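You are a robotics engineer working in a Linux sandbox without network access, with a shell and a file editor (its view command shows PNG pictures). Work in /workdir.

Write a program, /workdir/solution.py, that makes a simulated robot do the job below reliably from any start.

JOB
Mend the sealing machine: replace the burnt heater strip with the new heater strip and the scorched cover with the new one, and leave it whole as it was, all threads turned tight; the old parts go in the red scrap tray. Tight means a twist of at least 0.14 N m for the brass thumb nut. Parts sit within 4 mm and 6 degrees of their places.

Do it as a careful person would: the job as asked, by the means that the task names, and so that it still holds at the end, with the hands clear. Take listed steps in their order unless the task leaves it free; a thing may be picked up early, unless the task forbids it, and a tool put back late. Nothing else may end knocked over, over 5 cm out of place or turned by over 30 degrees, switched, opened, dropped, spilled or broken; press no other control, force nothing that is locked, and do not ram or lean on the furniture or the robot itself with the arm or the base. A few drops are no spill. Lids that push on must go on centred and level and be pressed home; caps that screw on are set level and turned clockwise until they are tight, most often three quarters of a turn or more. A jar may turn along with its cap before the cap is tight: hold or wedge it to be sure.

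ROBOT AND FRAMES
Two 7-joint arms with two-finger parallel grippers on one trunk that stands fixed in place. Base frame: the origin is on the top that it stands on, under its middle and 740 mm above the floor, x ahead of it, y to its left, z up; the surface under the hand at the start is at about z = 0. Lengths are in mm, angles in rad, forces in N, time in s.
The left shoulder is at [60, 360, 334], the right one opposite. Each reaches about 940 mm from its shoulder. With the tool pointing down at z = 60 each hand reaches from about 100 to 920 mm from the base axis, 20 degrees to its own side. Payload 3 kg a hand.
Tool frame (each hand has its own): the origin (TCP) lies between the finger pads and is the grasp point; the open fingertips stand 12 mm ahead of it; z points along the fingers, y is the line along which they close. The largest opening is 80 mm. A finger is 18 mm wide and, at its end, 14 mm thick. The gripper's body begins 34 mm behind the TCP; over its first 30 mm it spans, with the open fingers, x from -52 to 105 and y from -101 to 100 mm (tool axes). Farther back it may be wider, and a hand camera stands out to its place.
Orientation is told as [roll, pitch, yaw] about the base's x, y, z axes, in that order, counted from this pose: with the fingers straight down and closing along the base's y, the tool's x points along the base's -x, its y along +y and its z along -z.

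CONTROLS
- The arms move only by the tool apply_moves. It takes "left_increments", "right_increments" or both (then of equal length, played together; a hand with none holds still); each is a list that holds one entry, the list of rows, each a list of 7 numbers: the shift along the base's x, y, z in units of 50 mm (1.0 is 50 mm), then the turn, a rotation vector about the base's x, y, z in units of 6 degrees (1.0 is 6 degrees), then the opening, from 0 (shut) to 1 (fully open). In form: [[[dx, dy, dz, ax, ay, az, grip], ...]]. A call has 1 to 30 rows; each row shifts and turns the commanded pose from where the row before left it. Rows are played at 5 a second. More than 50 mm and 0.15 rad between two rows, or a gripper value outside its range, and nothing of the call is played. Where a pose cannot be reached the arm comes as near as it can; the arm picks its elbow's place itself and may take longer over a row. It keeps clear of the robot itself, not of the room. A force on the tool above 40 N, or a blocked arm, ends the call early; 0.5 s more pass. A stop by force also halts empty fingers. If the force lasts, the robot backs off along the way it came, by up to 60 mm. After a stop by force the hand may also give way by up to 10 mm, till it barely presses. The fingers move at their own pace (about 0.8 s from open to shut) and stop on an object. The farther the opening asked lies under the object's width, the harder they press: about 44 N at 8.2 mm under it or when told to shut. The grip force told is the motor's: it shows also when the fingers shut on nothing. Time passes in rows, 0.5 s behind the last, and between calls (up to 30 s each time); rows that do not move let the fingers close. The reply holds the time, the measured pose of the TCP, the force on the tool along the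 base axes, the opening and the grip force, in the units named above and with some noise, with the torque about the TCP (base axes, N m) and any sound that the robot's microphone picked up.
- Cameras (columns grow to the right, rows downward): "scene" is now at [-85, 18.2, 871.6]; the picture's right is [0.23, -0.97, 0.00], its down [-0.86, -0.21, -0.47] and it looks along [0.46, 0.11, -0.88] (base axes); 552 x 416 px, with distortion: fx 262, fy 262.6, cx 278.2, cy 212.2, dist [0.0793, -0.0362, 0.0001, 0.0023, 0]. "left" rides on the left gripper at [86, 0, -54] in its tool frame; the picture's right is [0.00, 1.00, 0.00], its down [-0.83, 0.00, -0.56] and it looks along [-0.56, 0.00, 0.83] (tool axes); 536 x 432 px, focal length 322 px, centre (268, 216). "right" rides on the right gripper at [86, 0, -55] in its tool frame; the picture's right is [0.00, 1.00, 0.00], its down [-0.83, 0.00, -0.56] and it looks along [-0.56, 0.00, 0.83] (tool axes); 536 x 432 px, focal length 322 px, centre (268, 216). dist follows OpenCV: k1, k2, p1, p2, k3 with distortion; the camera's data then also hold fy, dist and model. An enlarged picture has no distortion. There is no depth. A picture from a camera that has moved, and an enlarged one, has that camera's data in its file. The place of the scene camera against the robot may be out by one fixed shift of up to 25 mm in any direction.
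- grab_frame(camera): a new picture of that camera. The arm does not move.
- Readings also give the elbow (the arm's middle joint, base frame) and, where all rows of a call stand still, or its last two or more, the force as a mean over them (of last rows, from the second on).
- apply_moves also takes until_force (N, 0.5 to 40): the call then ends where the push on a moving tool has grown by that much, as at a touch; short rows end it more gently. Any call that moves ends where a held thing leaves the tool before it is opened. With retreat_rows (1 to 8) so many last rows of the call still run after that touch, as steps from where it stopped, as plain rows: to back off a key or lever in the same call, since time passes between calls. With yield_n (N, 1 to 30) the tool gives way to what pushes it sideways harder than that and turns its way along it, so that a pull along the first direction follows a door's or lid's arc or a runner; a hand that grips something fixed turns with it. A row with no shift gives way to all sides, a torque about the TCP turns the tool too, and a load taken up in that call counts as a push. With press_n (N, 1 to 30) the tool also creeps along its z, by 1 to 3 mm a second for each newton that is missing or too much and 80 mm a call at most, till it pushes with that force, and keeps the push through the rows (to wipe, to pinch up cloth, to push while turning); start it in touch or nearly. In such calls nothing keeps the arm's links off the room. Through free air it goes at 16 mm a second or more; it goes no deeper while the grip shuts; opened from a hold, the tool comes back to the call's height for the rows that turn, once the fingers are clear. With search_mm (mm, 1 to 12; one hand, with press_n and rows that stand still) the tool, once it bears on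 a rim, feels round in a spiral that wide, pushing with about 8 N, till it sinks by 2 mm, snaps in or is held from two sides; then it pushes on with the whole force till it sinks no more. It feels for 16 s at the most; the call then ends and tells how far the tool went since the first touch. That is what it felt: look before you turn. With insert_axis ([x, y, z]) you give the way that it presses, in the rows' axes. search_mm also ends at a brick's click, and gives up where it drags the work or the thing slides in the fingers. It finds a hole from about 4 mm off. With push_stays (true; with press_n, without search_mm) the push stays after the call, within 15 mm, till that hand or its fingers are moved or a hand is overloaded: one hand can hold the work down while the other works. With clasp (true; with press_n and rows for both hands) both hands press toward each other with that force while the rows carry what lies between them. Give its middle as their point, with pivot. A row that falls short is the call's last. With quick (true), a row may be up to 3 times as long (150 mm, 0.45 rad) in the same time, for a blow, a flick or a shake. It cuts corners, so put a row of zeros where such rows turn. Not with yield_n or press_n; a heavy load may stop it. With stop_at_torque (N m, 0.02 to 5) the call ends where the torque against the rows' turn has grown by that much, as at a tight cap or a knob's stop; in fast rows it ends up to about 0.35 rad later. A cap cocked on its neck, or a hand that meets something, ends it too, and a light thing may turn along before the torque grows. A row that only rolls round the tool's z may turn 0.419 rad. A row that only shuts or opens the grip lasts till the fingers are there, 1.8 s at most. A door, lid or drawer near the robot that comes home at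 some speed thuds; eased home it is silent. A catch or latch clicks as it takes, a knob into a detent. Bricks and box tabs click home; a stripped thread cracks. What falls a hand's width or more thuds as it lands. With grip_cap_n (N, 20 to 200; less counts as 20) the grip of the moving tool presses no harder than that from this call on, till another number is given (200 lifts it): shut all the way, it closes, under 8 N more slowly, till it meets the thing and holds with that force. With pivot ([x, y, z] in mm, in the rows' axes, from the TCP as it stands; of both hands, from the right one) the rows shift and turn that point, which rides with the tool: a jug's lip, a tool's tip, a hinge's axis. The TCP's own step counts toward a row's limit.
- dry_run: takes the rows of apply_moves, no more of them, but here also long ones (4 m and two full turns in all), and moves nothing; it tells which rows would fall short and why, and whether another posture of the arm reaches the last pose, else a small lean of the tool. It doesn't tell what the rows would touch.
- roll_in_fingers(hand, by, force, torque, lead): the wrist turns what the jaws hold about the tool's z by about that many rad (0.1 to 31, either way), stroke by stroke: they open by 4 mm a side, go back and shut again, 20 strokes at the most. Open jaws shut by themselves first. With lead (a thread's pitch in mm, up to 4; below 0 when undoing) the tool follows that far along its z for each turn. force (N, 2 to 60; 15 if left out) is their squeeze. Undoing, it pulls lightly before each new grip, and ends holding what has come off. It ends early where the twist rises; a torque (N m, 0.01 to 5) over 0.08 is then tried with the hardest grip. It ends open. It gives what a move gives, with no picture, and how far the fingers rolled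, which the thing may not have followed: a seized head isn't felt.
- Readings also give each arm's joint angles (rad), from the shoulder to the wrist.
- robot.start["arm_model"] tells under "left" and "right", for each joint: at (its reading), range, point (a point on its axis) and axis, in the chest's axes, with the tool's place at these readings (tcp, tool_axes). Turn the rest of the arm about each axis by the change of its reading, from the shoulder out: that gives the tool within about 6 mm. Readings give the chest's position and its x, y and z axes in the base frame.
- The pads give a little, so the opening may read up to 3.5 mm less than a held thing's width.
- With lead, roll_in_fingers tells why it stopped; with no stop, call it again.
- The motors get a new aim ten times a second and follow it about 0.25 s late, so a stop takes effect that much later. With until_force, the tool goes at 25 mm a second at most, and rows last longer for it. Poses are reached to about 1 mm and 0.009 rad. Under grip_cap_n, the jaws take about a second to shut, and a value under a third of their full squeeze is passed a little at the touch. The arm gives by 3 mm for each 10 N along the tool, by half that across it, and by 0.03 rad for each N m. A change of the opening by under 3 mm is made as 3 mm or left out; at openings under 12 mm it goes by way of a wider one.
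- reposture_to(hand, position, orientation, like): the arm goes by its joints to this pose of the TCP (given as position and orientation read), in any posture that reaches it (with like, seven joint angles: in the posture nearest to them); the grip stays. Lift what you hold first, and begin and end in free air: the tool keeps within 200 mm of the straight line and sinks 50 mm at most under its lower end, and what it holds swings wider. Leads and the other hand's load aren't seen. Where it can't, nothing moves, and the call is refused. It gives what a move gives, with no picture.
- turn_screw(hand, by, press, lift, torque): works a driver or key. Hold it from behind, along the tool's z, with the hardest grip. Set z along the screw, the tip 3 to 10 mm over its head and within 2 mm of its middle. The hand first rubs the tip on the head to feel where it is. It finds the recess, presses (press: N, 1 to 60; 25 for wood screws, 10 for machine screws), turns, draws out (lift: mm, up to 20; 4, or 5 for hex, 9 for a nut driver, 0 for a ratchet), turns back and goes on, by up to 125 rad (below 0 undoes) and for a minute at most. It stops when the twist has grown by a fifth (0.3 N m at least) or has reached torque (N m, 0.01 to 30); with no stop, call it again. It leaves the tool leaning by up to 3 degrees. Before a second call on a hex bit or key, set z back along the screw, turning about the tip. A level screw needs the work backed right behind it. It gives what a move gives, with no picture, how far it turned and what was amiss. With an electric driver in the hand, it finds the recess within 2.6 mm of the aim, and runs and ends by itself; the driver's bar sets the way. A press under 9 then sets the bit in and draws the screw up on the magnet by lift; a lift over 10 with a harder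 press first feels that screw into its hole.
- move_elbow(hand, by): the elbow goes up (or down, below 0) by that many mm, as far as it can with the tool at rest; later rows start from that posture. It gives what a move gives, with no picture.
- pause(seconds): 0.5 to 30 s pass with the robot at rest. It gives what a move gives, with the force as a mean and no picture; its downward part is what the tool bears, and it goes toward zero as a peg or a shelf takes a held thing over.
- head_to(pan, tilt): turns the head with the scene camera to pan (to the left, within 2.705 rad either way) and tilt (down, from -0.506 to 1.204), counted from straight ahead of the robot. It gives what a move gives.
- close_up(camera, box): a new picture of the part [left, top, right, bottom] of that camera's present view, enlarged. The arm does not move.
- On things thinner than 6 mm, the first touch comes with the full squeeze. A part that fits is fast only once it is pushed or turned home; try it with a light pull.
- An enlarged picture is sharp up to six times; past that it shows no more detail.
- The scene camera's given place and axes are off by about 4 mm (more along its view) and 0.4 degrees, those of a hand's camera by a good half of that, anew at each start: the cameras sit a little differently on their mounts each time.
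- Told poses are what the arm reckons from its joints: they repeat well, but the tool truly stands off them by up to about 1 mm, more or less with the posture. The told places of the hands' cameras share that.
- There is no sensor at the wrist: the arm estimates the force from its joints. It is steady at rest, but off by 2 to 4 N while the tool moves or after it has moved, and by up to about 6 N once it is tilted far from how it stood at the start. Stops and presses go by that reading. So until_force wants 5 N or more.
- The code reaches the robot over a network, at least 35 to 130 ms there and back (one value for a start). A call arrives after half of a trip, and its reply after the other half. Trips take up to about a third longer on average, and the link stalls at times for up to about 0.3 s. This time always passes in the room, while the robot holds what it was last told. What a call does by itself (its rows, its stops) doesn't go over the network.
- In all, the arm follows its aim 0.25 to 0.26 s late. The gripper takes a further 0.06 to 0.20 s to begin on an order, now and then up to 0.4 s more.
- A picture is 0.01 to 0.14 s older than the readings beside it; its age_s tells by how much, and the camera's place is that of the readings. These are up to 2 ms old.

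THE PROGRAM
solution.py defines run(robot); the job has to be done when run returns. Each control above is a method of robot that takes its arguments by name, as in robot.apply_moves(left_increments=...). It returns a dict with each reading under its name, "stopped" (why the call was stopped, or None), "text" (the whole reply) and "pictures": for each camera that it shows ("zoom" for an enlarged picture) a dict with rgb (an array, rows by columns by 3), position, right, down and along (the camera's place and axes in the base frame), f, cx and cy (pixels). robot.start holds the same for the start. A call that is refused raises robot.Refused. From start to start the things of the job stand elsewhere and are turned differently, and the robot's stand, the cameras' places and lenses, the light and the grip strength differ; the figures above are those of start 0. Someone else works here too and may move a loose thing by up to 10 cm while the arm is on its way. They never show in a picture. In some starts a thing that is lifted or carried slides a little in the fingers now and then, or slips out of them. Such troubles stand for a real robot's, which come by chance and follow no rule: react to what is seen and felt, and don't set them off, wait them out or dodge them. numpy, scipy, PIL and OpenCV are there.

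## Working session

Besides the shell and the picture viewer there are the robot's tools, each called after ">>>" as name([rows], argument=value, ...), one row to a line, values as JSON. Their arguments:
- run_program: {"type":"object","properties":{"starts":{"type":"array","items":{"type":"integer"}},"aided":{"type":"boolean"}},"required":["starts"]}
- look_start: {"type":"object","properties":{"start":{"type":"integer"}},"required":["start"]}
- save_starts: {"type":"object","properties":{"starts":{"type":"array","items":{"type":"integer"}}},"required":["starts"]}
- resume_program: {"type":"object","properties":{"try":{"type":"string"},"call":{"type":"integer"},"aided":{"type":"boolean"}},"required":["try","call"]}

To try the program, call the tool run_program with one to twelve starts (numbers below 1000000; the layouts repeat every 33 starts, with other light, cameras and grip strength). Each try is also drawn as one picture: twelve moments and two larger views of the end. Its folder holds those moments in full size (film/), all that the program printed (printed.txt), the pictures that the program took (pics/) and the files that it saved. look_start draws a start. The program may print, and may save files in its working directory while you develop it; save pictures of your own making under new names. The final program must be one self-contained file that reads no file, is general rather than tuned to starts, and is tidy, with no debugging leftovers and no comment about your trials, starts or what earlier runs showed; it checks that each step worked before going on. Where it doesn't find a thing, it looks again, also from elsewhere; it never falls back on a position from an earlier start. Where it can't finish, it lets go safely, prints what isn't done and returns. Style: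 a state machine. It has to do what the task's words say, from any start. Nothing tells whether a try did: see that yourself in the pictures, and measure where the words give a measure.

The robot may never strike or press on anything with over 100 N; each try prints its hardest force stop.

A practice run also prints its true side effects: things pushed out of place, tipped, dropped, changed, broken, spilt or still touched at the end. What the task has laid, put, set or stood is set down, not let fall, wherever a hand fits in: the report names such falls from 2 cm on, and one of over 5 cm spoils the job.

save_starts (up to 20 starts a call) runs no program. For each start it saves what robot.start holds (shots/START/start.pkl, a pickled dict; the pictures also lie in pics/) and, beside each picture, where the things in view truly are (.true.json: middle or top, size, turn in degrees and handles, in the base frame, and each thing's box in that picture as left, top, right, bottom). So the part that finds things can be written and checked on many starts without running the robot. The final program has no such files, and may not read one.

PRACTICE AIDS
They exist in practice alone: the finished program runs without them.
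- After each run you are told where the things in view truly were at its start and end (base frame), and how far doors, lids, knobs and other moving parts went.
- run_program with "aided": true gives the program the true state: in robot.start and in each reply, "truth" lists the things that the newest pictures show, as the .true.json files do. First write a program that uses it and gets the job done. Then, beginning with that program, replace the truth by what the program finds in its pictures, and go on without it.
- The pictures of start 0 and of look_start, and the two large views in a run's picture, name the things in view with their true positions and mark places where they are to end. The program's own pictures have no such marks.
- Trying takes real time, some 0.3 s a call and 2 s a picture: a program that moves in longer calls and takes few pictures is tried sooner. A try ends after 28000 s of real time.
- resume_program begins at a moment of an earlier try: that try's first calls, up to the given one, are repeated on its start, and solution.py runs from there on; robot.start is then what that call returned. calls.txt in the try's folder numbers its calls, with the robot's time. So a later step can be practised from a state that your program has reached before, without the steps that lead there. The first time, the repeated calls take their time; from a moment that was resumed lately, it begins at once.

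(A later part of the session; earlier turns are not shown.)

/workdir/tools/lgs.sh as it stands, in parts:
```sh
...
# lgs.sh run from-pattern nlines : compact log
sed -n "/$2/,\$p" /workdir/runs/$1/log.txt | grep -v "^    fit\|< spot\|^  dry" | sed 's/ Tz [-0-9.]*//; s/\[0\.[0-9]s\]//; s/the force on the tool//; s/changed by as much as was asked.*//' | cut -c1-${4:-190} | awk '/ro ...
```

View /workdir/pics/m.png

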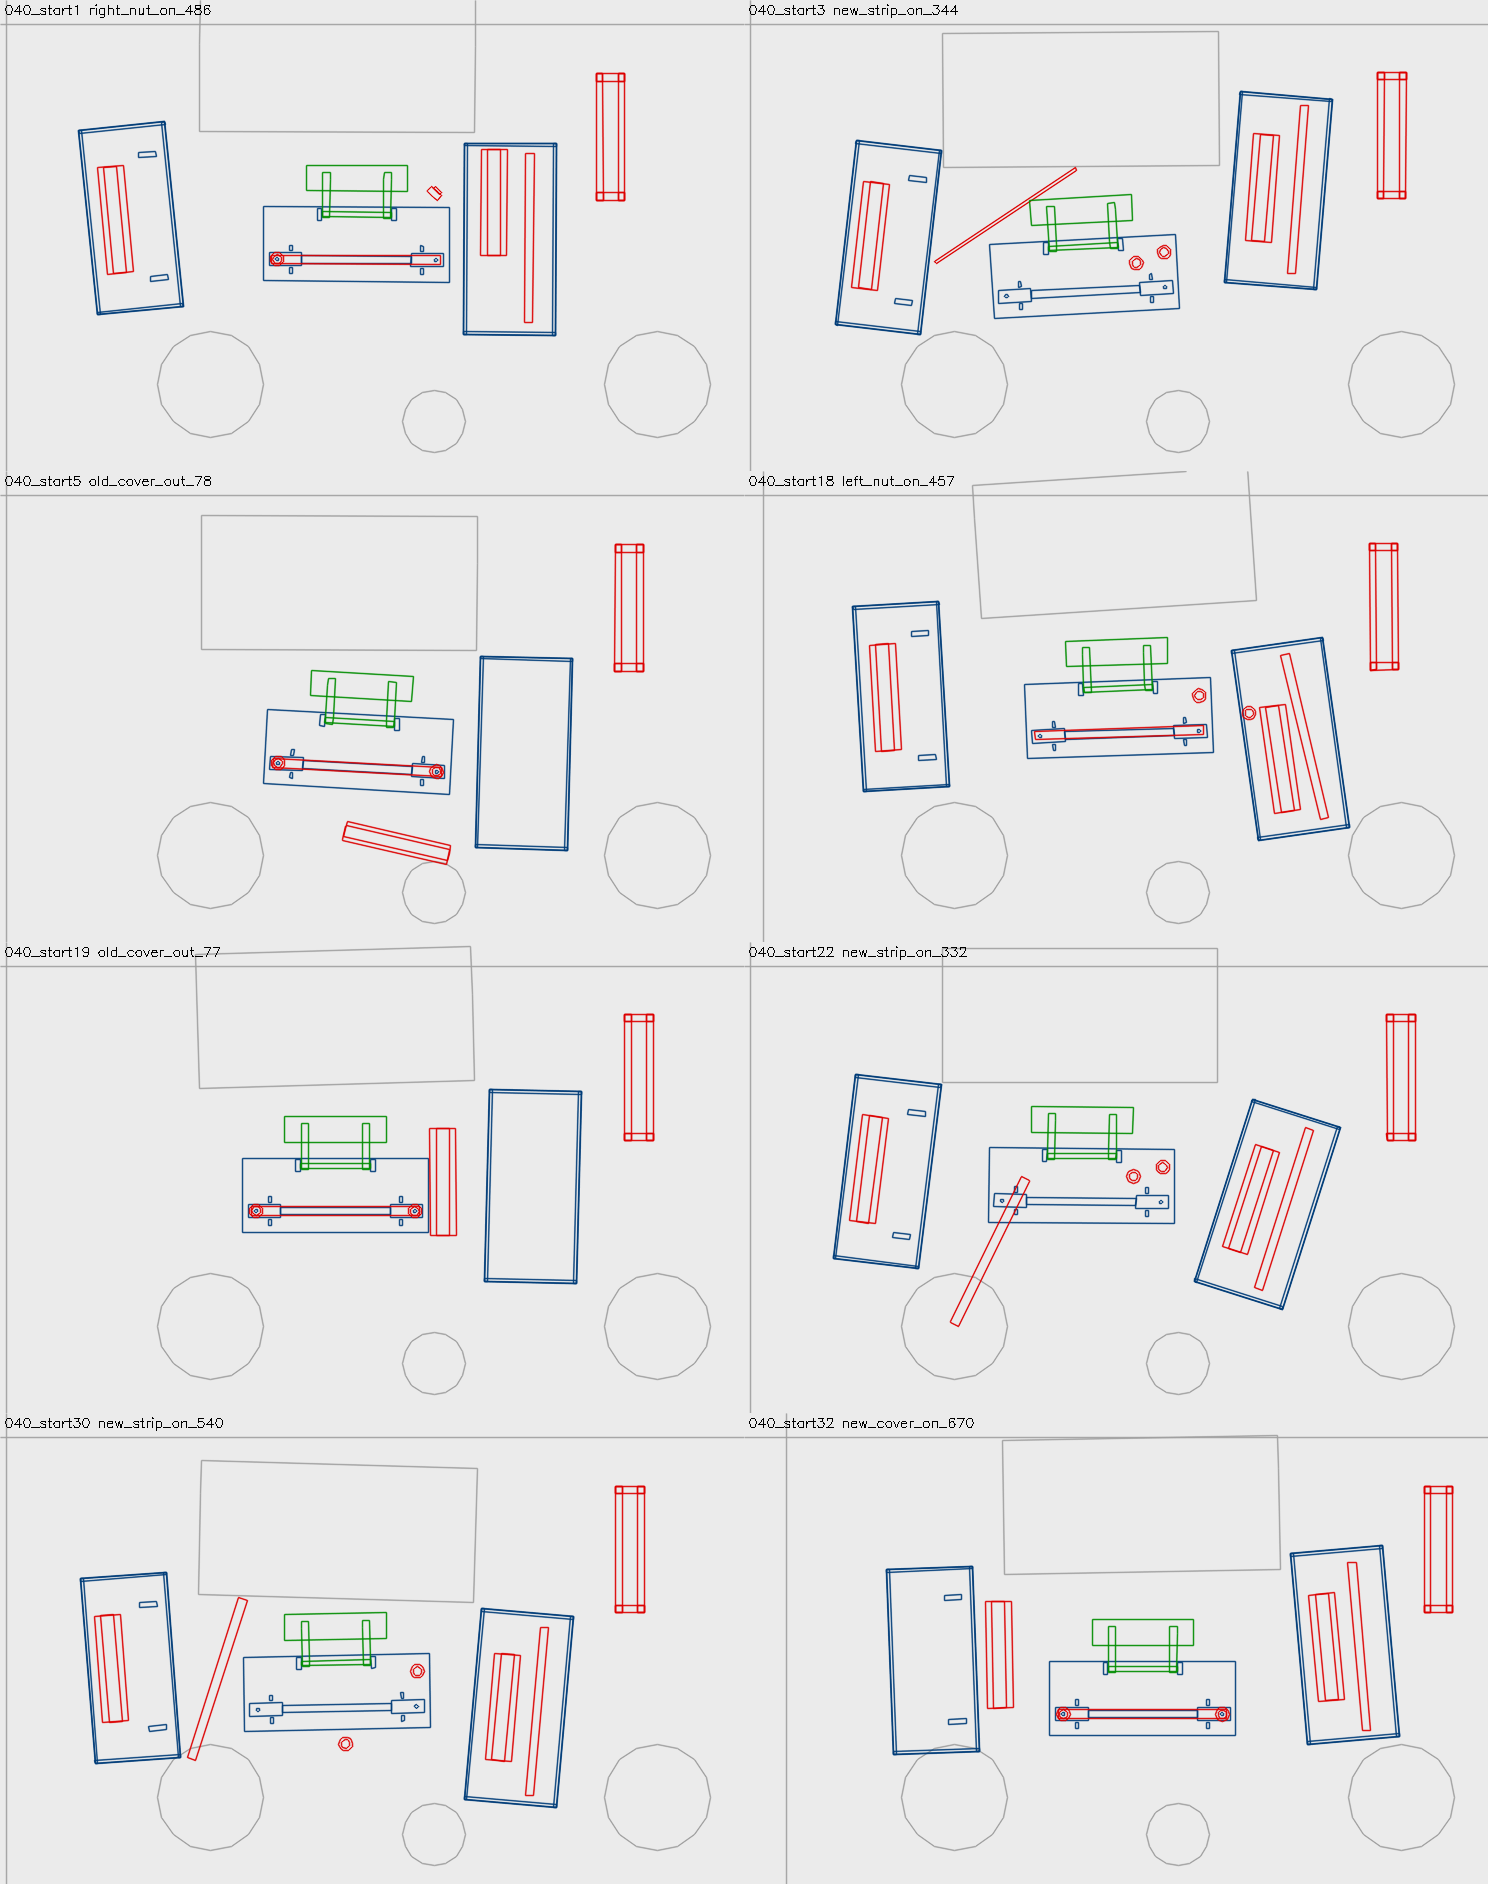

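View /workdir/pics/m.png

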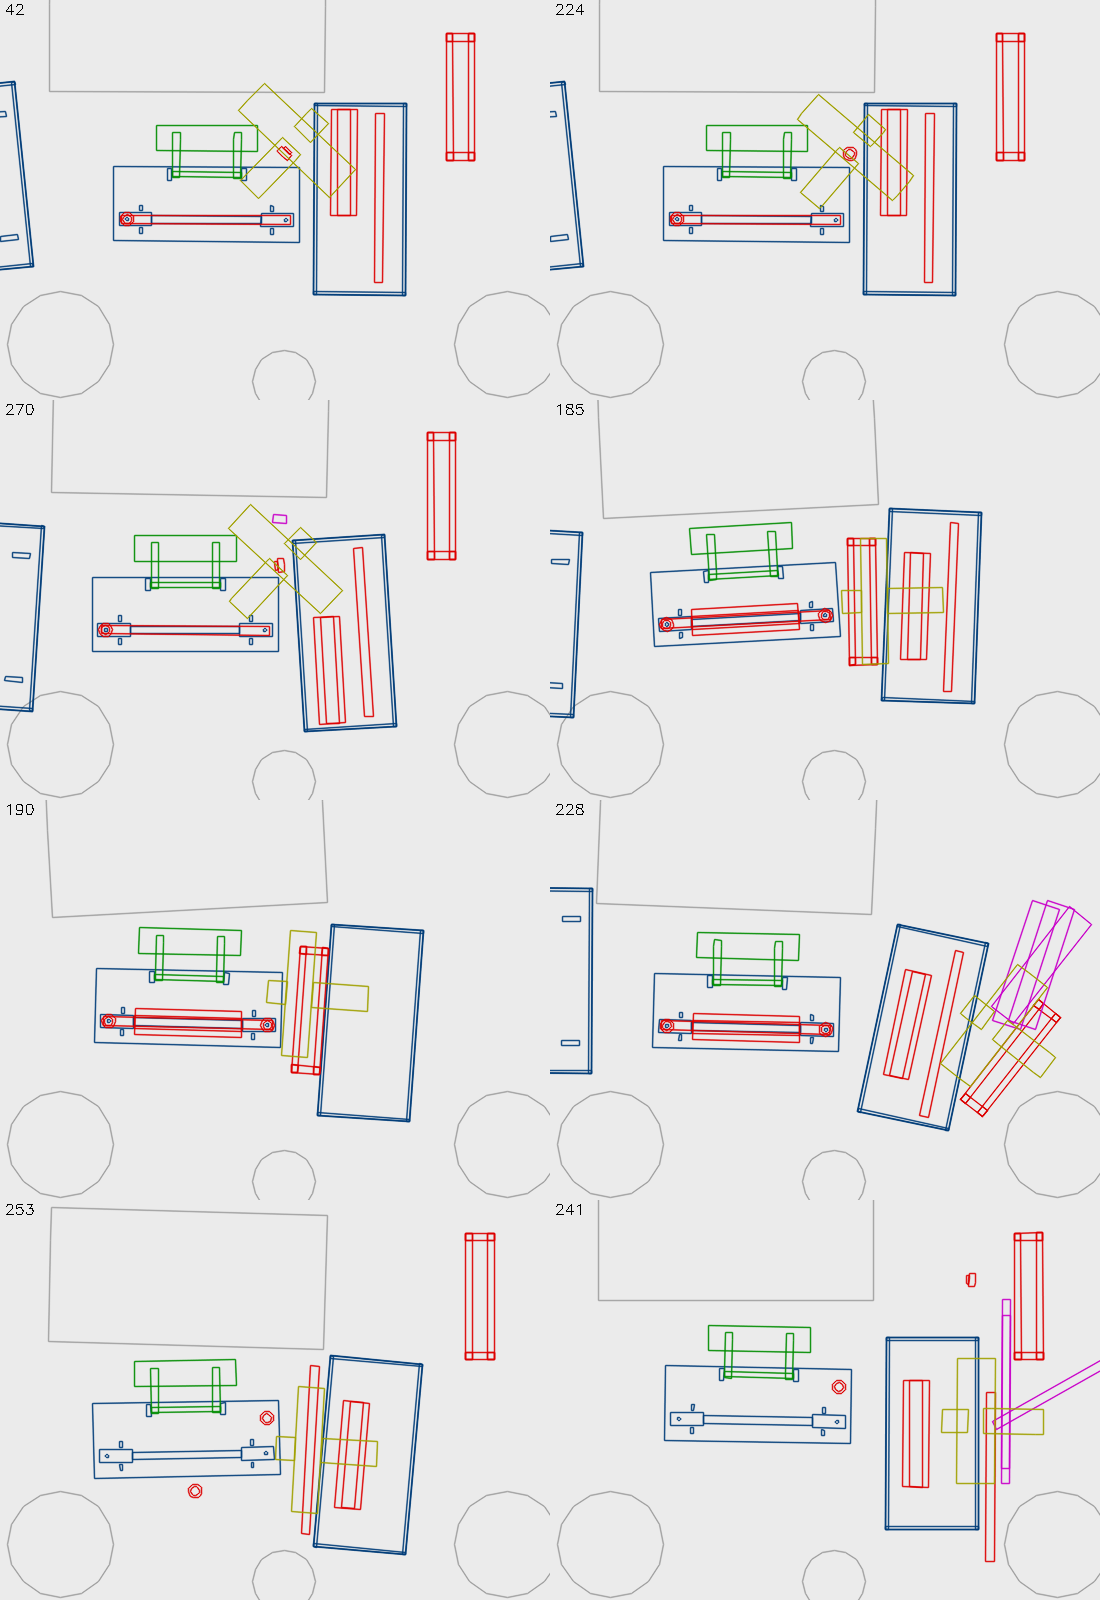

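>>> run_program(starts=[254,263,236,240,233,237,242,244,247,251,258,260], aided=true)

```text
start 254: the program ran to its end; ended at 1255 s after 625 calls; force stops 0; side effects: none; picture: runs/044_start254/film.png
truly, at the start (base frame, mm): bar sealer middle [284.0, 67.0, 44.0], turned -90.0 degrees; new heater strip middle [271.0, 401.0, 21.0], turned -6.0 degrees; new cover middle [278.0, 462.0, 15.0], turned -6.0 degrees; clip frame middle [259.0, 67.0, 66.0], turned -90.0 degrees; brass thumb nut middle [259.0, 195.0, 74.0], turned -90.0 degrees; brass thumb nut middle [259.0, -61.0, 74.0], turned -90.0 degrees; burnt heater strip middle [259.0, 67.0, 65.0], turned -90.0 degrees; scorched cover middle [259.0, 67.0, 61.0], turned -90.0 degrees; red scrap tray top [314.0, -217.0, 6.0], turned -87.0 degrees; sealer leaflet middle [557.0, 110.0, 133.0], turned -89.0 degrees; bar sealer arm middle [381.0, 67.0, 122.0], turned to 135.0 degrees (shut 0.0, open 135.0); spares tray middle [275.0, 436.0, 9.0], turned -96.0 degrees; red scrap tray middle [314.0, -217.0, 12.0], turned -87.0 degrees
truly, at the end (base frame, mm): bar sealer middle [284.0, 68.0, 44.0], turned -90.0 degrees; new heater strip middle [259.0, 68.0, 64.0], turned -90.0 degrees; new cover middle [149.0, 106.0, 14.0], turned -85.0 degrees; clip frame middle [458.0, -373.0, 12.0], turned -179.0 degrees; brass thumb nut middle [259.0, 196.0, 74.0], turned -151.0 degrees; brass thumb nut middle [258.0, -60.0, 74.0], turned -175.0 degrees; burnt heater strip middle [316.0, -249.0, 9.0], turned -177.0 degrees; scorched cover middle [314.0, -192.0, 15.0], turned -177.0 degrees; red scrap tray top [314.0, -217.0, 6.0], turned -87.0 degrees; red scrap tray middle [314.0, -217.0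, 12.0], turned -87.0 degrees; bar sealer arm middle [381.0, 68.0, 122.0], turned to 135.0 degrees (shut 0.0, open 135.0)
truly, parts that move: bar sealer arm turns from 0 (shut) to 135 (open) degrees: 135 at the start, 135 to 135 on the way, 135 at the end
frame_off: the clip frame has left the fingers.
old_cover_out: the scorched cover has left the fingers.
right_nut_off: the right nut has left the fingers.
new_cover_on: the new cover has left the fingers.
new_cover_on: no hand can get at the new cover.
new_cover_on: no hand can get at the new cover.
new_cover_on: no hand can get at the new cover.
new_cover_on: no hand can get at the new cover.
     ~^^^^^^^^^^^^^^^
  File "solution.py", line 1306, in dislodge
    raise Setback(f"no hand can get at the {part.name}")
<run_path>.Setback: no hand can get at the new cover

During handling of the above exception, another exception occurred:

Traceback (most recent call last):
  File "solution.py", line 1960, in run
    try: job.work()
         ~~~~~~~~^^
  File "solution.py", line 1858, in work
    print(f"{self.state}: {trouble}.")
    ~~~~~^^^^^^^^^^^^^^^^^^^^^^^^^^^^^
  File "solution.py", line 1999, in print
    if _msgs[a[0]] == 4 and 'Error' not in a[0]: raise SystemError('repeats')
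                                                 ^^^^^^^^^^^^^^^^^^^^^^^^^^^^
SystemError: repeats

t 1254.6

start 263: the program ran to its end; ended at 1878 s after 954 calls; force stops 1, the hardest at 40 N; side effects: none; picture: runs/044_start263/film.png
truly, at the start (base frame, mm): bar sealer middle [220.0, 58.0, 44.0], turned -90.0 degrees; new heater strip middle [284.0, 360.0, 21.0], turned 2.0 degrees; new cover middle [282.0, 422.0, 15.0], turned 2.0 degrees; clip frame middle [195.0, 58.0, 66.0], turned -90.0 degrees; brass thumb nut middle [195.0, 186.0, 74.0], turned -90.0 degrees; brass thumb nut middle [195.0, -70.0, 74.0], turned -90.0 degrees; burnt heater strip middle [195.0, 58.0, 65.0], turned -90.0 degrees; scorched cover middle [195.0, 58.0, 61.0], turned -90.0 degrees; red scrap tray top [299.0, -262.0, 6.0], turned -85.0 degrees; sealer leaflet middle [529.0, 58.0, 133.0], turned -89.0 degrees; bar sealer arm middle [317.0, 58.0, 122.0], turned to 135.0 degrees (shut 0.0, open 135.0); spares tray middle [283.0, 396.0, 9.0], turned -88.0 degrees
truly, at the end (base frame, mm): bar sealer middle [219.0, 57.0, 44.0], turned -90.0 degrees; new heater strip middle [195.0, 57.0, 64.0], turned -90.0 degrees; new cover middle [194.0, 56.0, 61.0], turned 90.0 degrees; clip frame middle [607.0, -381.0, 12.0], turned -90.0 degrees; brass thumb nut middle [195.0, 185.0, 74.0], turned -162.0 degrees; brass thumb nut middle [194.0, -71.0, 74.0], turned 51.0 degrees; burnt heater strip middle [300.0, -288.0, 9.0], turned -174.0 degrees; scorched cover middle [290.0, -228.0, 15.0], turned -169.0 degrees; red scrap tray top [298.0, -257.0, 6.0], turned -84.0 degrees; red scrap tray middle [298.0, -257.0, 12.0], turned -84.0 degrees; bar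 sealer arm middle [316.0, 56.0, 122.0], turned to 135.0 degrees (shut 0.0, open 135.0)
truly, parts that move: bar sealer arm turns from 0 (shut) to 135 (open) degrees: 135 at the start, 135 to 135 on the way, 135 at the end
frame_off: the clip frame has left the fingers.
frame_off: the clip frame is not seen where it was left.
frame_off: the clip frame is not seen where it was left.
frame_off: the clip frame is not seen where it was left.
old_cover_out: the scorched cover has left the fingers.
left_nut_on: the left nut has left the fingers.
left_nut_on: the left nut does not go onto its stud.
left_nut_on: the left nut has been tipped over.
left_nut_on: the left nut has been tipped over.
new_cover_on: the new cover has left the fingers.
frame_on: the clip frame does not lie on its seat.
regroup: the left hand was stopped on its way.
regroup: the left hand was stopped on its way.
frame_on: the clip frame is not seen where it was left.
regroup: the left hand was stopped on its way.
regroup: the left hand was stopped on its way.
^^^^^^^^^^^
  File "solution.py", line 955, in travel
    raise Setback(f"the {hand.side} hand was stopped on its way")
<run_path>.Setback: the left hand was stopped on its way

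During handling of the above exception, another exception occurred:

Traceback (most recent call last):
  File "solution.py", line 1960, in run
    try: job.work()
         ~~~~~~~~^^
  File "solution.py", line 1858, in work
    print(f"{self.state}: {trouble}.")
    ~~~~~^^^^^^^^^^^^^^^^^^^^^^^^^^^^^
  File "solution.py", line 1999, in print
    if _msgs[a[0]] == 4 and 'Error' not in a[0]: raise SystemError('repeats')
                                                 ^^^^^^^^^^^^^^^^^^^^^^^^^^^^
SystemError: repeats

t 1878.1

start 236: the program ran to its end; ended at 1954 s after 1075 calls; force stops 1, the hardest at 40 N; side effects: none; picture: runs/044_start236/film.png
truly, at the start (base frame, mm): bar sealer middle [228.0, 122.0, 44.0], turned -93.0 degrees; new heater strip middle [281.0, 413.0, 21.0], turned 0.0 degrees; new cover middle [282.0, 475.0, 15.0], turned 0.0 degrees; clip frame middle [203.0, 123.0, 66.0], turned -93.0 degrees; brass thumb nut middle [210.0, 251.0, 74.0], turned -93.0 degrees; brass thumb nut middle [196.0, -5.0, 74.0], turned -93.0 degrees; burnt heater strip middle [203.0, 123.0, 65.0], turned -93.0 degrees; scorched cover middle [203.0, 123.0, 61.0], turned -93.0 degrees; red scrap tray top [225.0, -146.0, 6.0], turned -92.0 degrees; sealer leaflet middle [500.0, 152.0, 133.0], turned -90.0 degrees; bar sealer arm middle [325.0, 116.0, 122.0], turned to 135.0 degrees (shut 0.0, open 135.0); spares tray middle [282.0, 449.0, 9.0], turned -90.0 degrees; red scrap tray middle [225.0, -146.0, 12.0], turned -92.0 degrees
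truly, at the end (base frame, mm): bar sealer middle [227.0, 121.0, 44.0], turned -93.0 degrees; new heater strip middle [203.0, 122.0, 64.0], turned -93.0 degrees; new cover middle [203.0, 123.0, 61.0], turned 87.0 degrees; clip frame middle [203.0, 123.0, 66.0], turned 87.0 degrees; brass thumb nut middle [210.0, 250.0, 74.0], turned -62.0 degrees; brass thumb nut middle [195.0, -5.0, 74.0], turned 35.0 degrees; burnt heater strip middle [224.0, -172.0, 9.0], turned -179.0 degrees; scorched cover middle [222.0, -118.0, 15.0], turned 180.0 degrees; red scrap tray top [224.0, -136.0, 6.0], turned -88.0 degrees; red scrap tray middle [224.0, -136.0, 12.0], turned -88.0 degrees; bar sealer arm middle [324.0, 116.0, 122.0], turned to 135.0 degrees (shut 0.0, open 135.0); sealer leaflet middle [500.0, 152.0, 133.0], turned -90.0 degrees
truly, parts that move: bar sealer arm turns from 0 (shut) to 135 (open) degrees: 135 at the start, 129.7 to 135 on the way, 135 at the end
frame_off: the clip frame has left the fingers.
old_cover_out: the scorched cover has left the fingers.
right_nut_off: the right nut has left the fingers.
right_nut_on: the right nut is not seen where it was left.
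right_nut_on: the right nut is not seen where it was left.
right_nut_on: the right hand was stopped on its way.
right_nut_on: the right hand was stopped on its way.
right_nut_on: the right nut is not seen where it was left.
right_nut_on: the right nut does not go onto its stud.
right_nut_on: the hand was stopped while turning the right nut.
new_cover_on: the new cover has left the fingers.
new_cover_on: the new cover does not lie on its seat.
frame_on: the clip frame has left the fingers.
The sealer is mended.
t 1953.5

start 240: the program ran to its end; ended at 1396 s after 681 calls; force stops 1, the hardest at 40 N; side effects: old cover was dropped, not set down; picture: runs/044_start240/film.png
truly, at the start (base frame, mm): bar sealer middle [270.0, 158.0, 44.0], turned -90.0 degrees; new heater strip middle [265.0, 436.0, 21.0], turned -3.0 degrees; new cover middle [269.0, 498.0, 15.0], turned -3.0 degrees; clip frame middle [245.0, 158.0, 66.0], turned -90.0 degrees; brass thumb nut middle [245.0, 286.0, 74.0], turned -90.0 degrees; brass thumb nut middle [245.0, 30.0, 74.0], turned -90.0 degrees; burnt heater strip middle [245.0, 158.0, 65.0], turned -90.0 degrees; scorched cover middle [245.0, 158.0, 61.0], turned -90.0 degrees; red scrap tray top [239.0, -97.0, 6.0], turned -86.0 degrees; bar sealer arm middle [367.0, 158.0, 122.0], turned to 135.0 degrees (shut 0.0, open 135.0); sealer leaflet middle [571.0, 151.0, 133.0], turned -91.0 degrees; spares tray middle [267.0, 472.0, 9.0], turned -93.0 degrees; red scrap tray middle [239.0, -97.0, 12.0], turned -86.0 degrees
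truly, at the end (base frame, mm): bar sealer middle [270.0, 157.0, 44.0], turned -90.0 degrees; new heater strip middle [245.0, 158.0, 64.0], turned -90.0 degrees; new cover middle [244.0, 158.0, 61.0], turned 90.0 degrees; clip frame middle [245.0, 158.0, 66.0], turned -90.0 degrees; brass thumb nut middle [245.0, 286.0, 74.0], turned -118.0 degrees; brass thumb nut middle [244.0, 30.0, 74.0], turned 49.0 degrees; burnt heater strip middle [243.0, -142.0, 9.0], turned -180.0 degrees; scorched cover middle [192.0, -56.0, 15.0], turned -179.0 degrees; red scrap tray top [239.0, -97.0, 6.0], turned -86.0 degrees; red scrap tray middle [239.0, -97.0, 12.0], turned -86.0 degrees; bar sealer arm middle [367.0, 157.0, 122.0], turned to 135.0 degrees (shut 0.0, open 135.0); sealer leaflet middle [571.0, 151.0, 133.0], turned -91.0 degrees
truly, parts that move: bar sealer arm turns from 0 (shut) to 135 (open) degrees: 135 at the start, 135 to 135 on the way, 135 at the end
frame_off: the clip frame has left the fingers.
old_cover_out: the scorched cover has left the fingers.
right_nut_on: the right nut has left the fingers.
right_nut_on: the hand was stopped while turning the right nut.
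new_cover_on: the new cover has left the fingers.
frame_on: the clip frame has left the fingers.
The sealer is mended.
t 1395.7

start 233: the program ran to its end; ended at 1332 s after 665 calls; force stops 0; side effects: none; picture: runs/044_start233/film.png
truly, at the start (base frame, mm): bar sealer middle [289.0, 152.0, 44.0], turned -85.0 degrees; new heater strip middle [307.0, 454.0, 21.0], turned -6.0 degrees; new cover middle [314.0, 516.0, 15.0], turned -6.0 degrees; clip frame middle [264.0, 150.0, 66.0], turned -85.0 degrees; brass thumb nut middle [253.0, 278.0, 74.0], turned -85.0 degrees; brass thumb nut middle [276.0, 23.0, 74.0], turned -85.0 degrees; burnt heater strip middle [264.0, 150.0, 65.0], turned -85.0 degrees; scorched cover middle [264.0, 150.0, 61.0], turned -85.0 degrees; red scrap tray top [255.0, -157.0, 6.0], turned -100.0 degrees; sealer leaflet middle [560.0, 158.0, 133.0], turned -90.0 degrees; bar sealer arm middle [386.0, 161.0, 122.0], turned to 135.0 degrees (shut 0.0, open 135.0); spares tray middle [311.0, 490.0, 9.0], turned -96.0 degrees
truly, at the end (base frame, mm): bar sealer middle [289.0, 152.0, 44.0], turned -85.0 degrees; new heater strip middle [264.0, 150.0, 64.0], turned -85.0 degrees; new cover middle [264.0, 149.0, 61.0], turned -85.0 degrees; clip frame middle [264.0, 150.0, 66.0], turned -85.0 degrees; brass thumb nut middle [252.0, 277.0, 74.0], turned -158.0 degrees; brass thumb nut middle [276.0, 22.0, 74.0], turned 79.0 degrees; burnt heater strip middle [251.0, -189.0, 9.0], turned 170.0 degrees; scorched cover middle [248.0, -159.0, 15.0], turned 169.0 degrees; red scrap tray top [255.0, -159.0, 6.0], turned -100.0 degrees; red scrap tray middle [255.0, -159.0, 12.0], turned -100.0 degrees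; bar sealer arm middle [385.0, 161.0, 122.0], turned to 135.0 degrees (shut 0.0, open 135.0); sealer leaflet middle [560.0, 158.0, 133.0], turned -90.0 degrees
truly, parts that move: bar sealer arm turns from 0 (shut) to 135 (open) degrees: 135 at the start, 135 to 135 on the way, 135 at the end
frame_off: the clip frame has left the fingers.
old_cover_out: the scorched cover has left the fingers.
left_nut_off: the left nut has left the fingers.
new_cover_on: the new cover has left the fingers.
frame_on: the clip frame has left the fingers.
The sealer is mended.
t 1332.4

start 237: the program ran to its end; ended at 1353 s after 669 calls; force stops 0; side effects: none; picture: runs/044_start237/film.png
truly, at the start (base frame, mm): bar sealer middle [285.0, 133.0, 44.0], turned -94.0 degrees; new heater strip middle [289.0, 458.0, 21.0], turned 14.0 degrees; new cover middle [273.0, 518.0, 15.0], turned 14.0 degrees; clip frame middle [260.0, 135.0, 66.0], turned -94.0 degrees; brass thumb nut middle [269.0, 263.0, 74.0], turned -94.0 degrees; brass thumb nut middle [252.0, 7.0, 74.0], turned -94.0 degrees; burnt heater strip middle [260.0, 135.0, 65.0], turned -94.0 degrees; scorched cover middle [260.0, 135.0, 61.0], turned -94.0 degrees; red scrap tray top [283.0, -155.0, 6.0], turned -80.0 degrees; bar sealer arm middle [382.0, 127.0, 122.0], turned to 135.0 degrees (shut 0.0, open 135.0); sealer leaflet middle [582.0, 176.0, 133.0], turned -90.0 degrees; spares tray middle [280.0, 493.0, 9.0], turned -76.0 degrees; red scrap tray middle [283.0, -155.0, 12.0], turned -80.0 degrees
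truly, at the end (base frame, mm): bar sealer middle [285.0, 132.0, 44.0], turned -94.0 degrees; new heater strip middle [259.0, 135.0, 64.0], turned -94.0 degrees; new cover middle [259.0, 135.0, 61.0], turned -94.0 degrees; clip frame middle [260.0, 134.0, 66.0], turned -94.0 degrees; brass thumb nut middle [268.0, 262.0, 74.0], turned 47.0 degrees; brass thumb nut middle [251.0, 6.0, 74.0], turned 14.0 degrees; burnt heater strip middle [289.0, -187.0, 9.0], turned -169.0 degrees; scorched cover middle [278.0, -131.0, 15.0], turned -170.0 degrees; red scrap tray top [283.0, -155.0, 6.0], turned -80.0 degrees; red scrap tray middle [283.0, -155.0, 12.0], turned -80.0 degrees; sealer leaflet middle [582.0, 176.0, 133.0], turned -90.0 degrees; bar sealer arm middle [381.0, 126.0, 122.0], turned to 135.0 degrees (shut 0.0, open 135.0)
truly, parts that move: bar sealer arm turns from 0 (shut) to 135 (open) degrees: 135 at the start, 135 to 135 on the way, 135 at the end
frame_off: the clip frame has left the fingers.
frame_off: the clip frame has been tipped over.
old_cover_out: the scorched cover has left the fingers.
right_nut_on: the right nut has left the fingers.
new_cover_on: the new cover has left the fingers.
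frame_on: the clip frame has left the fingers.
The sealer is mended.
t 1352.8

start 242: the program ran to its end; ended at 1014 s after 480 calls; force stops 0; side effects: post nut is still touched; picture: runs/044_start242/film.png
truly, at the start (base frame, mm): bar sealer middle [287.0, 121.0, 44.0], turned -90.0 degrees; new heater strip middle [279.0, 439.0, 21.0], turned -8.0 degrees; new cover middle [288.0, 501.0, 15.0], turned -8.0 degrees; clip frame middle [262.0, 121.0, 66.0], turned -90.0 degrees; brass thumb nut middle [261.0, 249.0, 74.0], turned -90.0 degrees; brass thumb nut middle [262.0, -7.0, 74.0], turned -90.0 degrees; burnt heater strip middle [262.0, 121.0, 65.0], turned -90.0 degrees; scorched cover middle [262.0, 121.0, 61.0], turned -90.0 degrees; red scrap tray top [294.0, -156.0, 6.0], turned -85.0 degrees; sealer leaflet middle [538.0, 159.0, 133.0], turned -91.0 degrees; bar sealer arm middle [384.0, 121.0, 122.0], turned to 135.0 degrees (shut 0.0, open 135.0); spares tray middle [284.0, 475.0, 9.0], turned -98.0 degrees
truly, at the end (base frame, mm): bar sealer middle [287.0, 120.0, 44.0], turned -90.0 degrees; new heater strip middle [262.0, 120.0, 65.0], turned 90.0 degrees; new cover middle [288.0, 501.0, 15.0], turned -8.0 degrees; clip frame middle [461.0, -318.0, 12.0], turned -180.0 degrees; brass thumb nut middle [452.0, -355.0, 84.0], turned -51.0 degrees; brass thumb nut middle [318.0, -9.0, 59.0], turned 92.0 degrees; burnt heater strip middle [297.0, -190.0, 9.0], turned -175.0 degrees; scorched cover middle [294.0, -130.0, 15.0], turned -175.0 degrees; red scrap tray top [294.0, -156.0, 6.0], turned -85.0 degrees; red scrap tray middle [294.0, -156.0, 12.0], turned -85.0 degrees; sealer leaflet middle [538.0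, 159.0, 133.0], turned -91.0 degrees
truly, parts that move: bar sealer arm turns from 0 (shut) to 135 (open) degrees: 135 at the start, 135 to 135 on the way, 135 at the end
frame_off: the clip frame has left the fingers.
old_cover_out: the scorched cover has left the fingers.
left_nut_off: the left nut has left the fingers.
new_strip_on: the new strip has left the fingers.
new_strip_on: the new strip has been dragged out.
left_nut_on: the left nut has left the fingers.
left_nut_on: the right hand was stopped on its way.
left_nut_on: the right hand was stopped on its way.
left_nut_on: the right hand was stopped on its way.
left_nut_on: the right hand was stopped on its way.
^^^^^^^^^^
  File "solution.py", line 955, in travel
    raise Setback(f"the {hand.side} hand was stopped on its way")
<run_path>.Setback: the right hand was stopped on its way

During handling of the above exception, another exception occurred:

Traceback (most recent call last):
  File "solution.py", line 1960, in run
    try: job.work()
         ~~~~~~~~^^
  File "solution.py", line 1858, in work
    print(f"{self.state}: {trouble}.")
    ~~~~~^^^^^^^^^^^^^^^^^^^^^^^^^^^^^
  File "solution.py", line 1999, in print
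    if _msgs[a[0]] == 4 and 'Error' not in a[0]: raise SystemError('repeats')
                                                 ^^^^^^^^^^^^^^^^^^^^^^^^^^^^
SystemError: repeats

t 1013.8

start 244: the program ran to its end; ended at 1766 s after 1175 calls; force stops 0; side effects: none; picture: runs/044_start244/film.png
truly, at the start (base frame, mm): bar sealer middle [290.0, 135.0, 44.0], turned -94.0 degrees; new heater strip middle [266.0, 462.0, 21.0], turned -17.0 degrees; new cover middle [284.0, 522.0, 15.0], turned -17.0 degrees; clip frame middle [265.0, 137.0, 66.0], turned -94.0 degrees; brass thumb nut middle [275.0, 265.0, 74.0], turned -94.0 degrees; brass thumb nut middle [256.0, 9.0, 74.0], turned -94.0 degrees; burnt heater strip middle [265.0, 137.0, 65.0], turned -94.0 degrees; scorched cover middle [265.0, 137.0, 61.0], turned -94.0 degrees; red scrap tray top [239.0, -157.0, 6.0], turned -99.0 degrees; bar sealer arm middle [387.0, 128.0, 122.0], turned to 135.0 degrees (shut 0.0, open 135.0); sealer leaflet middle [526.0, 155.0, 133.0], turned -92.0 degrees; spares tray middle [276.0, 497.0, 9.0], turned -107.0 degrees; red scrap tray middle [239.0, -157.0, 12.0], turned -99.0 degrees
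truly, at the end (base frame, mm): bar sealer middle [290.0, 135.0, 44.0], turned -94.0 degrees; new heater strip middle [265.0, 137.0, 64.0], turned -94.0 degrees; new cover middle [265.0, 137.0, 61.0], turned 86.0 degrees; clip frame middle [265.0, 137.0, 66.0], turned -94.0 degrees; brass thumb nut middle [274.0, 265.0, 74.0], turned -49.0 degrees; brass thumb nut middle [256.0, 9.0, 74.0], turned 40.0 degrees; burnt heater strip middle [237.0, -188.0, 9.0], turned 171.0 degrees; scorched cover middle [245.0, -133.0, 15.0], turned 171.0 degrees; red scrap tray top [239.0, -157.0, 6.0], turned -99.0 degrees; red scrap tray middle [239.0, -157.0, 12.0], turned -99.0 degrees; bar sealer arm middle [387.0, 128.0, 122.0], turned to 135.0 degrees (shut 0.0, open 135.0); sealer leaflet middle [526.0, 155.0, 133.0], turned -92.0 degrees
truly, parts that move: bar sealer arm turns from 0 (shut) to 135 (open) degrees: 135 at the start, 135 to 135 on the way, 135 at the end
frame_off: the clip frame has left the fingers.
old_cover_out: the scorched cover has left the fingers.
left_nut_off: the left nut has left the fingers.
left_nut_on: the left nut has been tipped over.
left_nut_on: the left nut has been tipped over.
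new_cover_on: the new cover has left the fingers.
retrieve: the new cover is nowhere to be seen.
new_cover_on: the new cover does not lie on its seat.
new_cover_on: the new cover does not lie on its seat.
frame_on: the clip frame has left the fingers.
The sealer is mended.
t 1765.6

start 247: the program ran to its end; ended at 1566 s after 755 calls; force stops 0; side effects: none; picture: runs/044_start247/film.png
truly, at the start (base frame, mm): bar sealer middle [273.0, 151.0, 44.0], turned -90.0 degrees; new heater strip middle [348.0, 444.0, 21.0], turned 7.0 degrees; new cover middle [340.0, 506.0, 15.0], turned 7.0 degrees; clip frame middle [248.0, 151.0, 66.0], turned -90.0 degrees; brass thumb nut middle [248.0, 279.0, 74.0], turned -90.0 degrees; brass thumb nut middle [248.0, 23.0, 74.0], turned -90.0 degrees; burnt heater strip middle [248.0, 151.0, 65.0], turned -90.0 degrees; scorched cover middle [248.0, 151.0, 61.0], turned -90.0 degrees; red scrap tray top [257.0, -137.0, 6.0], turned -105.0 degrees; sealer leaflet middle [546.0, 156.0, 133.0], turned -90.0 degrees; bar sealer arm middle [370.0, 150.0, 122.0], turned to 135.0 degrees (shut 0.0, open 135.0); spares tray middle [344.0, 480.0, 9.0], turned -83.0 degrees
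truly, at the end (base frame, mm): bar sealer middle [272.0, 150.0, 44.0], turned -90.0 degrees; new heater strip middle [247.0, 150.0, 64.0], turned -90.0 degrees; new cover middle [247.0, 150.0, 61.0], turned 90.0 degrees; clip frame middle [247.0, 150.0, 66.0], turned -90.0 degrees; brass thumb nut middle [247.0, 278.0, 74.0], turned 136.0 degrees; brass thumb nut middle [247.0, 22.0, 74.0], turned -129.0 degrees; burnt heater strip middle [248.0, -170.0, 9.0], turned 165.0 degrees; scorched cover middle [267.0, -107.0, 15.0], turned 165.0 degrees; red scrap tray top [257.0, -137.0, 6.0], turned -105.0 degrees; red scrap tray middle [257.0, -137.0, 12.0], turned -105.0 degrees; bar sealer arm middle [369.0, 150.0, 122.0], turned to 135.0 degrees (shut 0.0, open 135.0); sealer leaflet middle [546.0, 156.0, 133.0], turned -90.0 degrees
truly, parts that move: bar sealer arm turns from 0 (shut) to 135 (open) degrees: 135 at the start, 135 to 135 on the way, 135 at the end
frame_off: the clip frame has left the fingers.
old_cover_out: the scorched cover has left the fingers.
left_nut_off: the left nut has left the fingers.
left_nut_on: the left nut has left the fingers.
left_nut_on: the left nut has been tipped over.
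new_cover_on: the new cover has left the fingers.
new_cover_on: the new cover has been dragged out.
frame_on: the clip frame has left the fingers.
The sealer is mended.
t 1565.8

start 251: the program ran to its end; ended at 282 s after 144 calls; force stops 0; side effects: none; picture: runs/044_start251/film.png
truly, at the start (base frame, mm): bar sealer middle [273.0, 109.0, 44.0], turned -90.0 degrees; new heater strip middle [261.0, 474.0, 21.0], turned 12.0 degrees; new cover middle [258.0, 522.0, 15.0], turned 11.0 degrees; clip frame middle [248.0, 109.0, 66.0], turned -90.0 degrees; brass thumb nut middle [247.0, 237.0, 74.0], turned -90.0 degrees; brass thumb nut middle [248.0, -19.0, 74.0], turned -90.0 degrees; burnt heater strip middle [248.0, 109.0, 65.0], turned -90.0 degrees; scorched cover middle [248.0, 109.0, 61.0], turned -90.0 degrees; red scrap tray top [326.0, -162.0, 6.0], turned -88.0 degrees; sealer leaflet middle [521.0, 154.0, 133.0], turned -93.0 degrees; bar sealer arm middle [370.0, 109.0, 122.0], turned to 135.0 degrees (shut 0.0, open 135.0); spares tray middle [253.0, 509.0, 9.0], turned -78.0 degrees
truly, at the end (base frame, mm): bar sealer middle [273.0, 109.0, 44.0], turned -90.0 degrees; new heater strip middle [261.0, 474.0, 21.0], turned 12.0 degrees; new cover middle [258.0, 522.0, 15.0], turned 11.0 degrees; clip frame middle [432.0, -297.0, 12.0], turned -171.0 degrees; brass thumb nut middle [247.0, 237.0, 74.0], turned -90.0 degrees; brass thumb nut middle [248.0, -19.0, 74.0], turned -90.0 degrees; burnt heater strip middle [248.0, 109.0, 65.0], turned -90.0 degrees; scorched cover middle [42.0, -3.0, 9.0], turned -109.0 degrees; red scrap tray top [326.0, -162.0, 6.0], turned -88.0 degrees; sealer leaflet middle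 [521.0, 154.0, 133.0], turned -93.0 degrees
truly, parts that move: bar sealer arm turns from 0 (shut) to 135 (open) degrees: 135 at the start, 135 to 135 on the way, 135 at the end
frame_off: the clip frame has left the fingers.
old_cover_out: the scorched cover has left the fingers.
old_cover_out: the scorched cover has left the fingers.
retrieve: the right hand was stopped on its way.
^^^^^^^^^^^^^^^^^^^^^^^^^^^
  File "solution.py", line 955, in travel
    raise Setback(f"the {hand.side} hand was stopped on its way")
<run_path>.Setback: the right hand was stopped on its way

During handling of the above exception, another exception occurred:

Traceback (most recent call last):
  File "solution.py", line 1960, in run
    try: job.work()
         ~~~~~~~~^^
  File "solution.py", line 1853, in work
    self.state = getattr(self, self.state)()
                 ~~~~~~~~~~~~~~~~~~~~~~~~~^^
  File "solution.py", line 1986, in _r
    if _G['fails'] > 1: raise SystemError('gave up seeking')
                        ^^^^^^^^^^^^^^^^^^^^^^^^^^^^^^^^^^^^
SystemError: gave up seeking

t 281.7

start 258: the program ran to its end; ended at 1698 s after 857 calls; force stops 0; side effects: none; picture: runs/044_start258/film.png
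truly, at the start (base frame, mm): bar sealer middle [283.0, 139.0, 44.0], turned -92.0 degrees; new heater strip middle [338.0, 457.0, 21.0], turned -5.0 degrees; new cover middle [343.0, 518.0, 15.0], turned -5.0 degrees; clip frame middle [258.0, 139.0, 66.0], turned -92.0 degrees; brass thumb nut middle [262.0, 267.0, 74.0], turned -92.0 degrees; brass thumb nut middle [254.0, 11.0, 74.0], turned -92.0 degrees; burnt heater strip middle [258.0, 139.0, 65.0], turned -92.0 degrees; scorched cover middle [258.0, 139.0, 61.0], turned -92.0 degrees; red scrap tray top [297.0, -166.0, 6.0], turned -93.0 degrees; sealer leaflet middle [560.0, 158.0, 133.0], turned -90.0 degrees; bar sealer arm middle [380.0, 136.0, 122.0], turned to 135.0 degrees (shut 0.0, open 135.0); spares tray middle [341.0, 492.0, 9.0], turned -95.0 degrees; red scrap tray middle [297.0, -166.0, 12.0], turned -93.0 degrees
truly, at the end (base frame, mm): bar sealer middle [283.0, 138.0, 44.0], turned -92.0 degrees; new heater strip middle [258.0, 138.0, 64.0], turned -92.0 degrees; new cover middle [257.0, 138.0, 61.0], turned 88.0 degrees; clip frame middle [258.0, 138.0, 66.0], turned -92.0 degrees; brass thumb nut middle [262.0, 266.0, 74.0], turned 136.0 degrees; brass thumb nut middle [253.0, 11.0, 74.0], turned -41.0 degrees; burnt heater strip middle [295.0, -198.0, 9.0], turned 176.0 degrees; scorched cover middle [289.0, -122.0, 15.0], turned 172.0 degrees; red scrap tray top [297.0, -166.0, 6.0], turned -93.0 degrees; red scrap tray middle [297.0, -166.0, 12.0], turned -93.0 degrees; sealer leaflet middle [560.0, 159.0, 133.0], turned -90.0 degrees; bar sealer arm middle [380.0, 134.0, 122.0], turned to 135.0 degrees (shut 0.0, open 135.0)
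truly, parts that move: bar sealer arm turns from 0 (shut) to 135 (open) degrees: 135 at the start, 135 to 135 on the way, 135 at the end
frame_off: the clip frame has left the fingers.
frame_off: the clip frame is not seen where it was left.
old_cover_out: the scorched cover has left the fingers.
left_nut_on: the left nut has left the fingers.
left_nut_on: the left nut does not go onto its stud.
new_cover_on: the new cover has left the fingers.
new_cover_on: the new cover does not come to lie.
new_cover_on: the new cover does not lie on its seat.
frame_on: the clip frame has left the fingers.
The sealer is mended.
t 1697.5

start 260: the program ran to its end; ended at 1850 s after 747 calls; force stops 0; side effects: scrap tray was pushed out of place; picture: runs/044_start260/film.png
truly, at the start (base frame, mm): bar sealer middle [270.0, 158.0, 44.0], turned -90.0 degrees; new heater strip middle [344.0, 442.0, 21.0], turned 8.0 degrees; new cover middle [337.0, 519.0, 15.0], turned -175.0 degrees; clip frame middle [245.0, 158.0, 66.0], turned -90.0 degrees; brass thumb nut middle [245.0, 286.0, 74.0], turned -90.0 degrees; brass thumb nut middle [245.0, 30.0, 74.0], turned -90.0 degrees; burnt heater strip middle [245.0, 158.0, 65.0], turned -90.0 degrees; scorched cover middle [245.0, 158.0, 61.0], turned -90.0 degrees; red scrap tray top [230.0, -130.0, 6.0], turned -78.0 degrees; bar sealer arm middle [367.0, 158.0, 122.0], turned to 135.0 degrees (shut 0.0, open 135.0); sealer leaflet middle [560.0, 158.0, 133.0], turned -90.0 degrees; spares tray middle [338.0, 478.0, 9.0], turned -82.0 degrees; red scrap tray middle [230.0, -130.0, 12.0], turned -78.0 degrees
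truly, at the end (base frame, mm): bar sealer middle [270.0, 158.0, 44.0], turned -90.0 degrees; new heater strip middle [245.0, 158.0, 64.0], turned -90.0 degrees; new cover middle [245.0, 158.0, 61.0], turned 90.0 degrees; clip frame middle [245.0, 158.0, 66.0], turned -90.0 degrees; brass thumb nut middle [246.0, 286.0, 74.0], turned 138.0 degrees; brass thumb nut middle [244.0, 30.0, 74.0], turned -86.0 degrees; burnt heater strip middle [284.0, -208.0, 9.0], turned -177.0 degrees; scorched cover middle [319.0, -168.0, 15.0], turned 176.0 degrees; red scrap tray top [281.0, -169.0, 6.0], turned -86.0 degrees; red scrap tray middle [281.0, -169.0, 12.0], turned -86.0 degrees; bar sealer arm middle [367.0, 157.0, 122.0], turned to 135.0 degrees (shut 0.0, open 135.0); sealer leaflet middle [560.0, 158.0, 133.0], turned -90.0 degrees
truly, parts that move: bar sealer arm turns from 0 (shut) to 135 (open) degrees: 135 at the start, 135 to 135 on the way, 135 at the end
frame_off: the clip frame has left the fingers.
old_cover_out: the scorched cover has left the fingers.
left_nut_on: the left nut has left the fingers.
new_cover_on: the new cover has left the fingers.
frame_on: the clip frame has left the fingers.
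frame_on: the clip frame is not felt where it was seen.
retrieve: the clip frame is nowhere to be seen.
frame_on: the clip frame has been dragged out.
The sealer is mended.
t 1849.9
```

```bash
cd /workdir; grep -h "HOLD new strip" runs/044_start{254,263,236,240}/log.txt | cut -c1-100; echo; echo 242; awk '/STATE left_nut_on/{f=1} f' runs/044_start242/log.txt | grep -v "^    fit\|< spot\|^  dry" | sed 's/ Tz [-0-9.]*//' | cut -c1-260 | awk '/SOUGHT/{g=1} g' | sed -n '1p;10,48p'
```

```text
HOLD new strip pic 70 (-0.2 -0.1 0.0 | 0.0 -1.6 -0.13) 

242
SOUGHT left nut lie 1 (238.6 134.9 52.0 | 0.0 0.0 161.31) truth err [0.6 0.9 4. ] -89.69 tilt 90
== STATE left_nut_on call 440 t 943.5
  < route right   -> z349 (238.6 134.9 161.5 | 180.0 20.0 161.31) [0.1s]
  #442 949.7 R apply n23 [240.0, 135.1, 161.0] [-18.5 -19.6  -0.2] F [-1.5, 0.5, 0.4] w 34.4 q [1.1 0.2 2.1]   
  < hover left nut  -> (0.0 0.0 24.5 | 180.0 20.0 180.00) [0.2s]
  #444 951.1 R apply n3 [228.3, 138.5, 106.2] [-19.  -19.9  -0.1] F [-0.7, 1.9, 0.8] w 34.4 q [ 1.5 -0.2  2.1]   
  #446 952.8 R apply n4 [227.6, 138.3, 106.2] [-19.  -19.9  -0.1] F [1.1, 2.6, 0.8] w 34.4 q [ 1.5 -0.2  2.1]   
  #447 954.3 R apply n4 [227.6, 138.2, 106.4] [-18.5 -19.9  -0.1] F [-0.7, 1.6, 0.7] w 34.4 q [ 1.5 -0.2  2.1]   
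  #448 955.7 R apply n4 [226.3, 138.2, 106.5] [-18.5 -19.9  -0.1] F [0.7, 2.1, 1.4] w 34.4 q [ 1.5 -0.2  2.1]   
  #449 960.1 R apply n19 [237.5, 134.4, 77.3] [-18.6 -19.9   0. ] F [0.1, 1.5, 3.4] w 34.4 q [ 1.6 -0.3  2. ] {'until_force': 8.0}  
  < close_in left nut  -> True [0.2s]
  #451 961.8 R apply n2 [237.2, 134.7, 76.2] [-18.6 -19.9   0. ] F [-1.1, 1.2, 1.4] w 19.3 q [ 1.6 -0.3  2. ]   
  < close_on left nut -> True [0.0s]
  #452 966.2 R apply n19 [237.6, 133.8, 99.8] [-18.6 -19.9   0. ] F [1.2, 3.9, -0.3] w 19.3 q [ 1.7 -0.4  1.9] {'until_force': 12.0}  
  #453 967.2 R apply n2 [237.5, 133.4, 109.8] [-18.6 -19.9   0. ] F [0.3, 3.3, 0.8] w 19.3 q [ 1.7 -0.5  1.9]   
  < route right   -> None [0.0s]
  < route right   -> None [0.0s]
  < route right   -> None [0.0s]
  < route right   -> None [0.0s]
  < route right   -> None [0.0s]
  < route right   -> None [0.0s]
  < route right   -> None [0.0s]
  < route right   -> None [0.0s]
  < route right   -> None [0.0s]
  < route right   -> None [0.0s]
  < route right   -> None [0.0s]
  < route right   -> None [0.0s]
  < route right   -> None [0.0s]
  < route right   -> None [0.0s]
  < route right   -> None [0.0s]
  < route right   -> None [0.0s]
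  < route right   -> None [0.0s]
  < route right   -> None [0.0s]
  < route right   -> None [0.0s]
  < route right   -> None [0.0s]
  < route right   -> None [0.0s]
  < route right   -> None [0.0s]
  < route right   -> None [0.0s]
  < route right   -> None [0.0s]
  < route right   -> None [0.0s]
```

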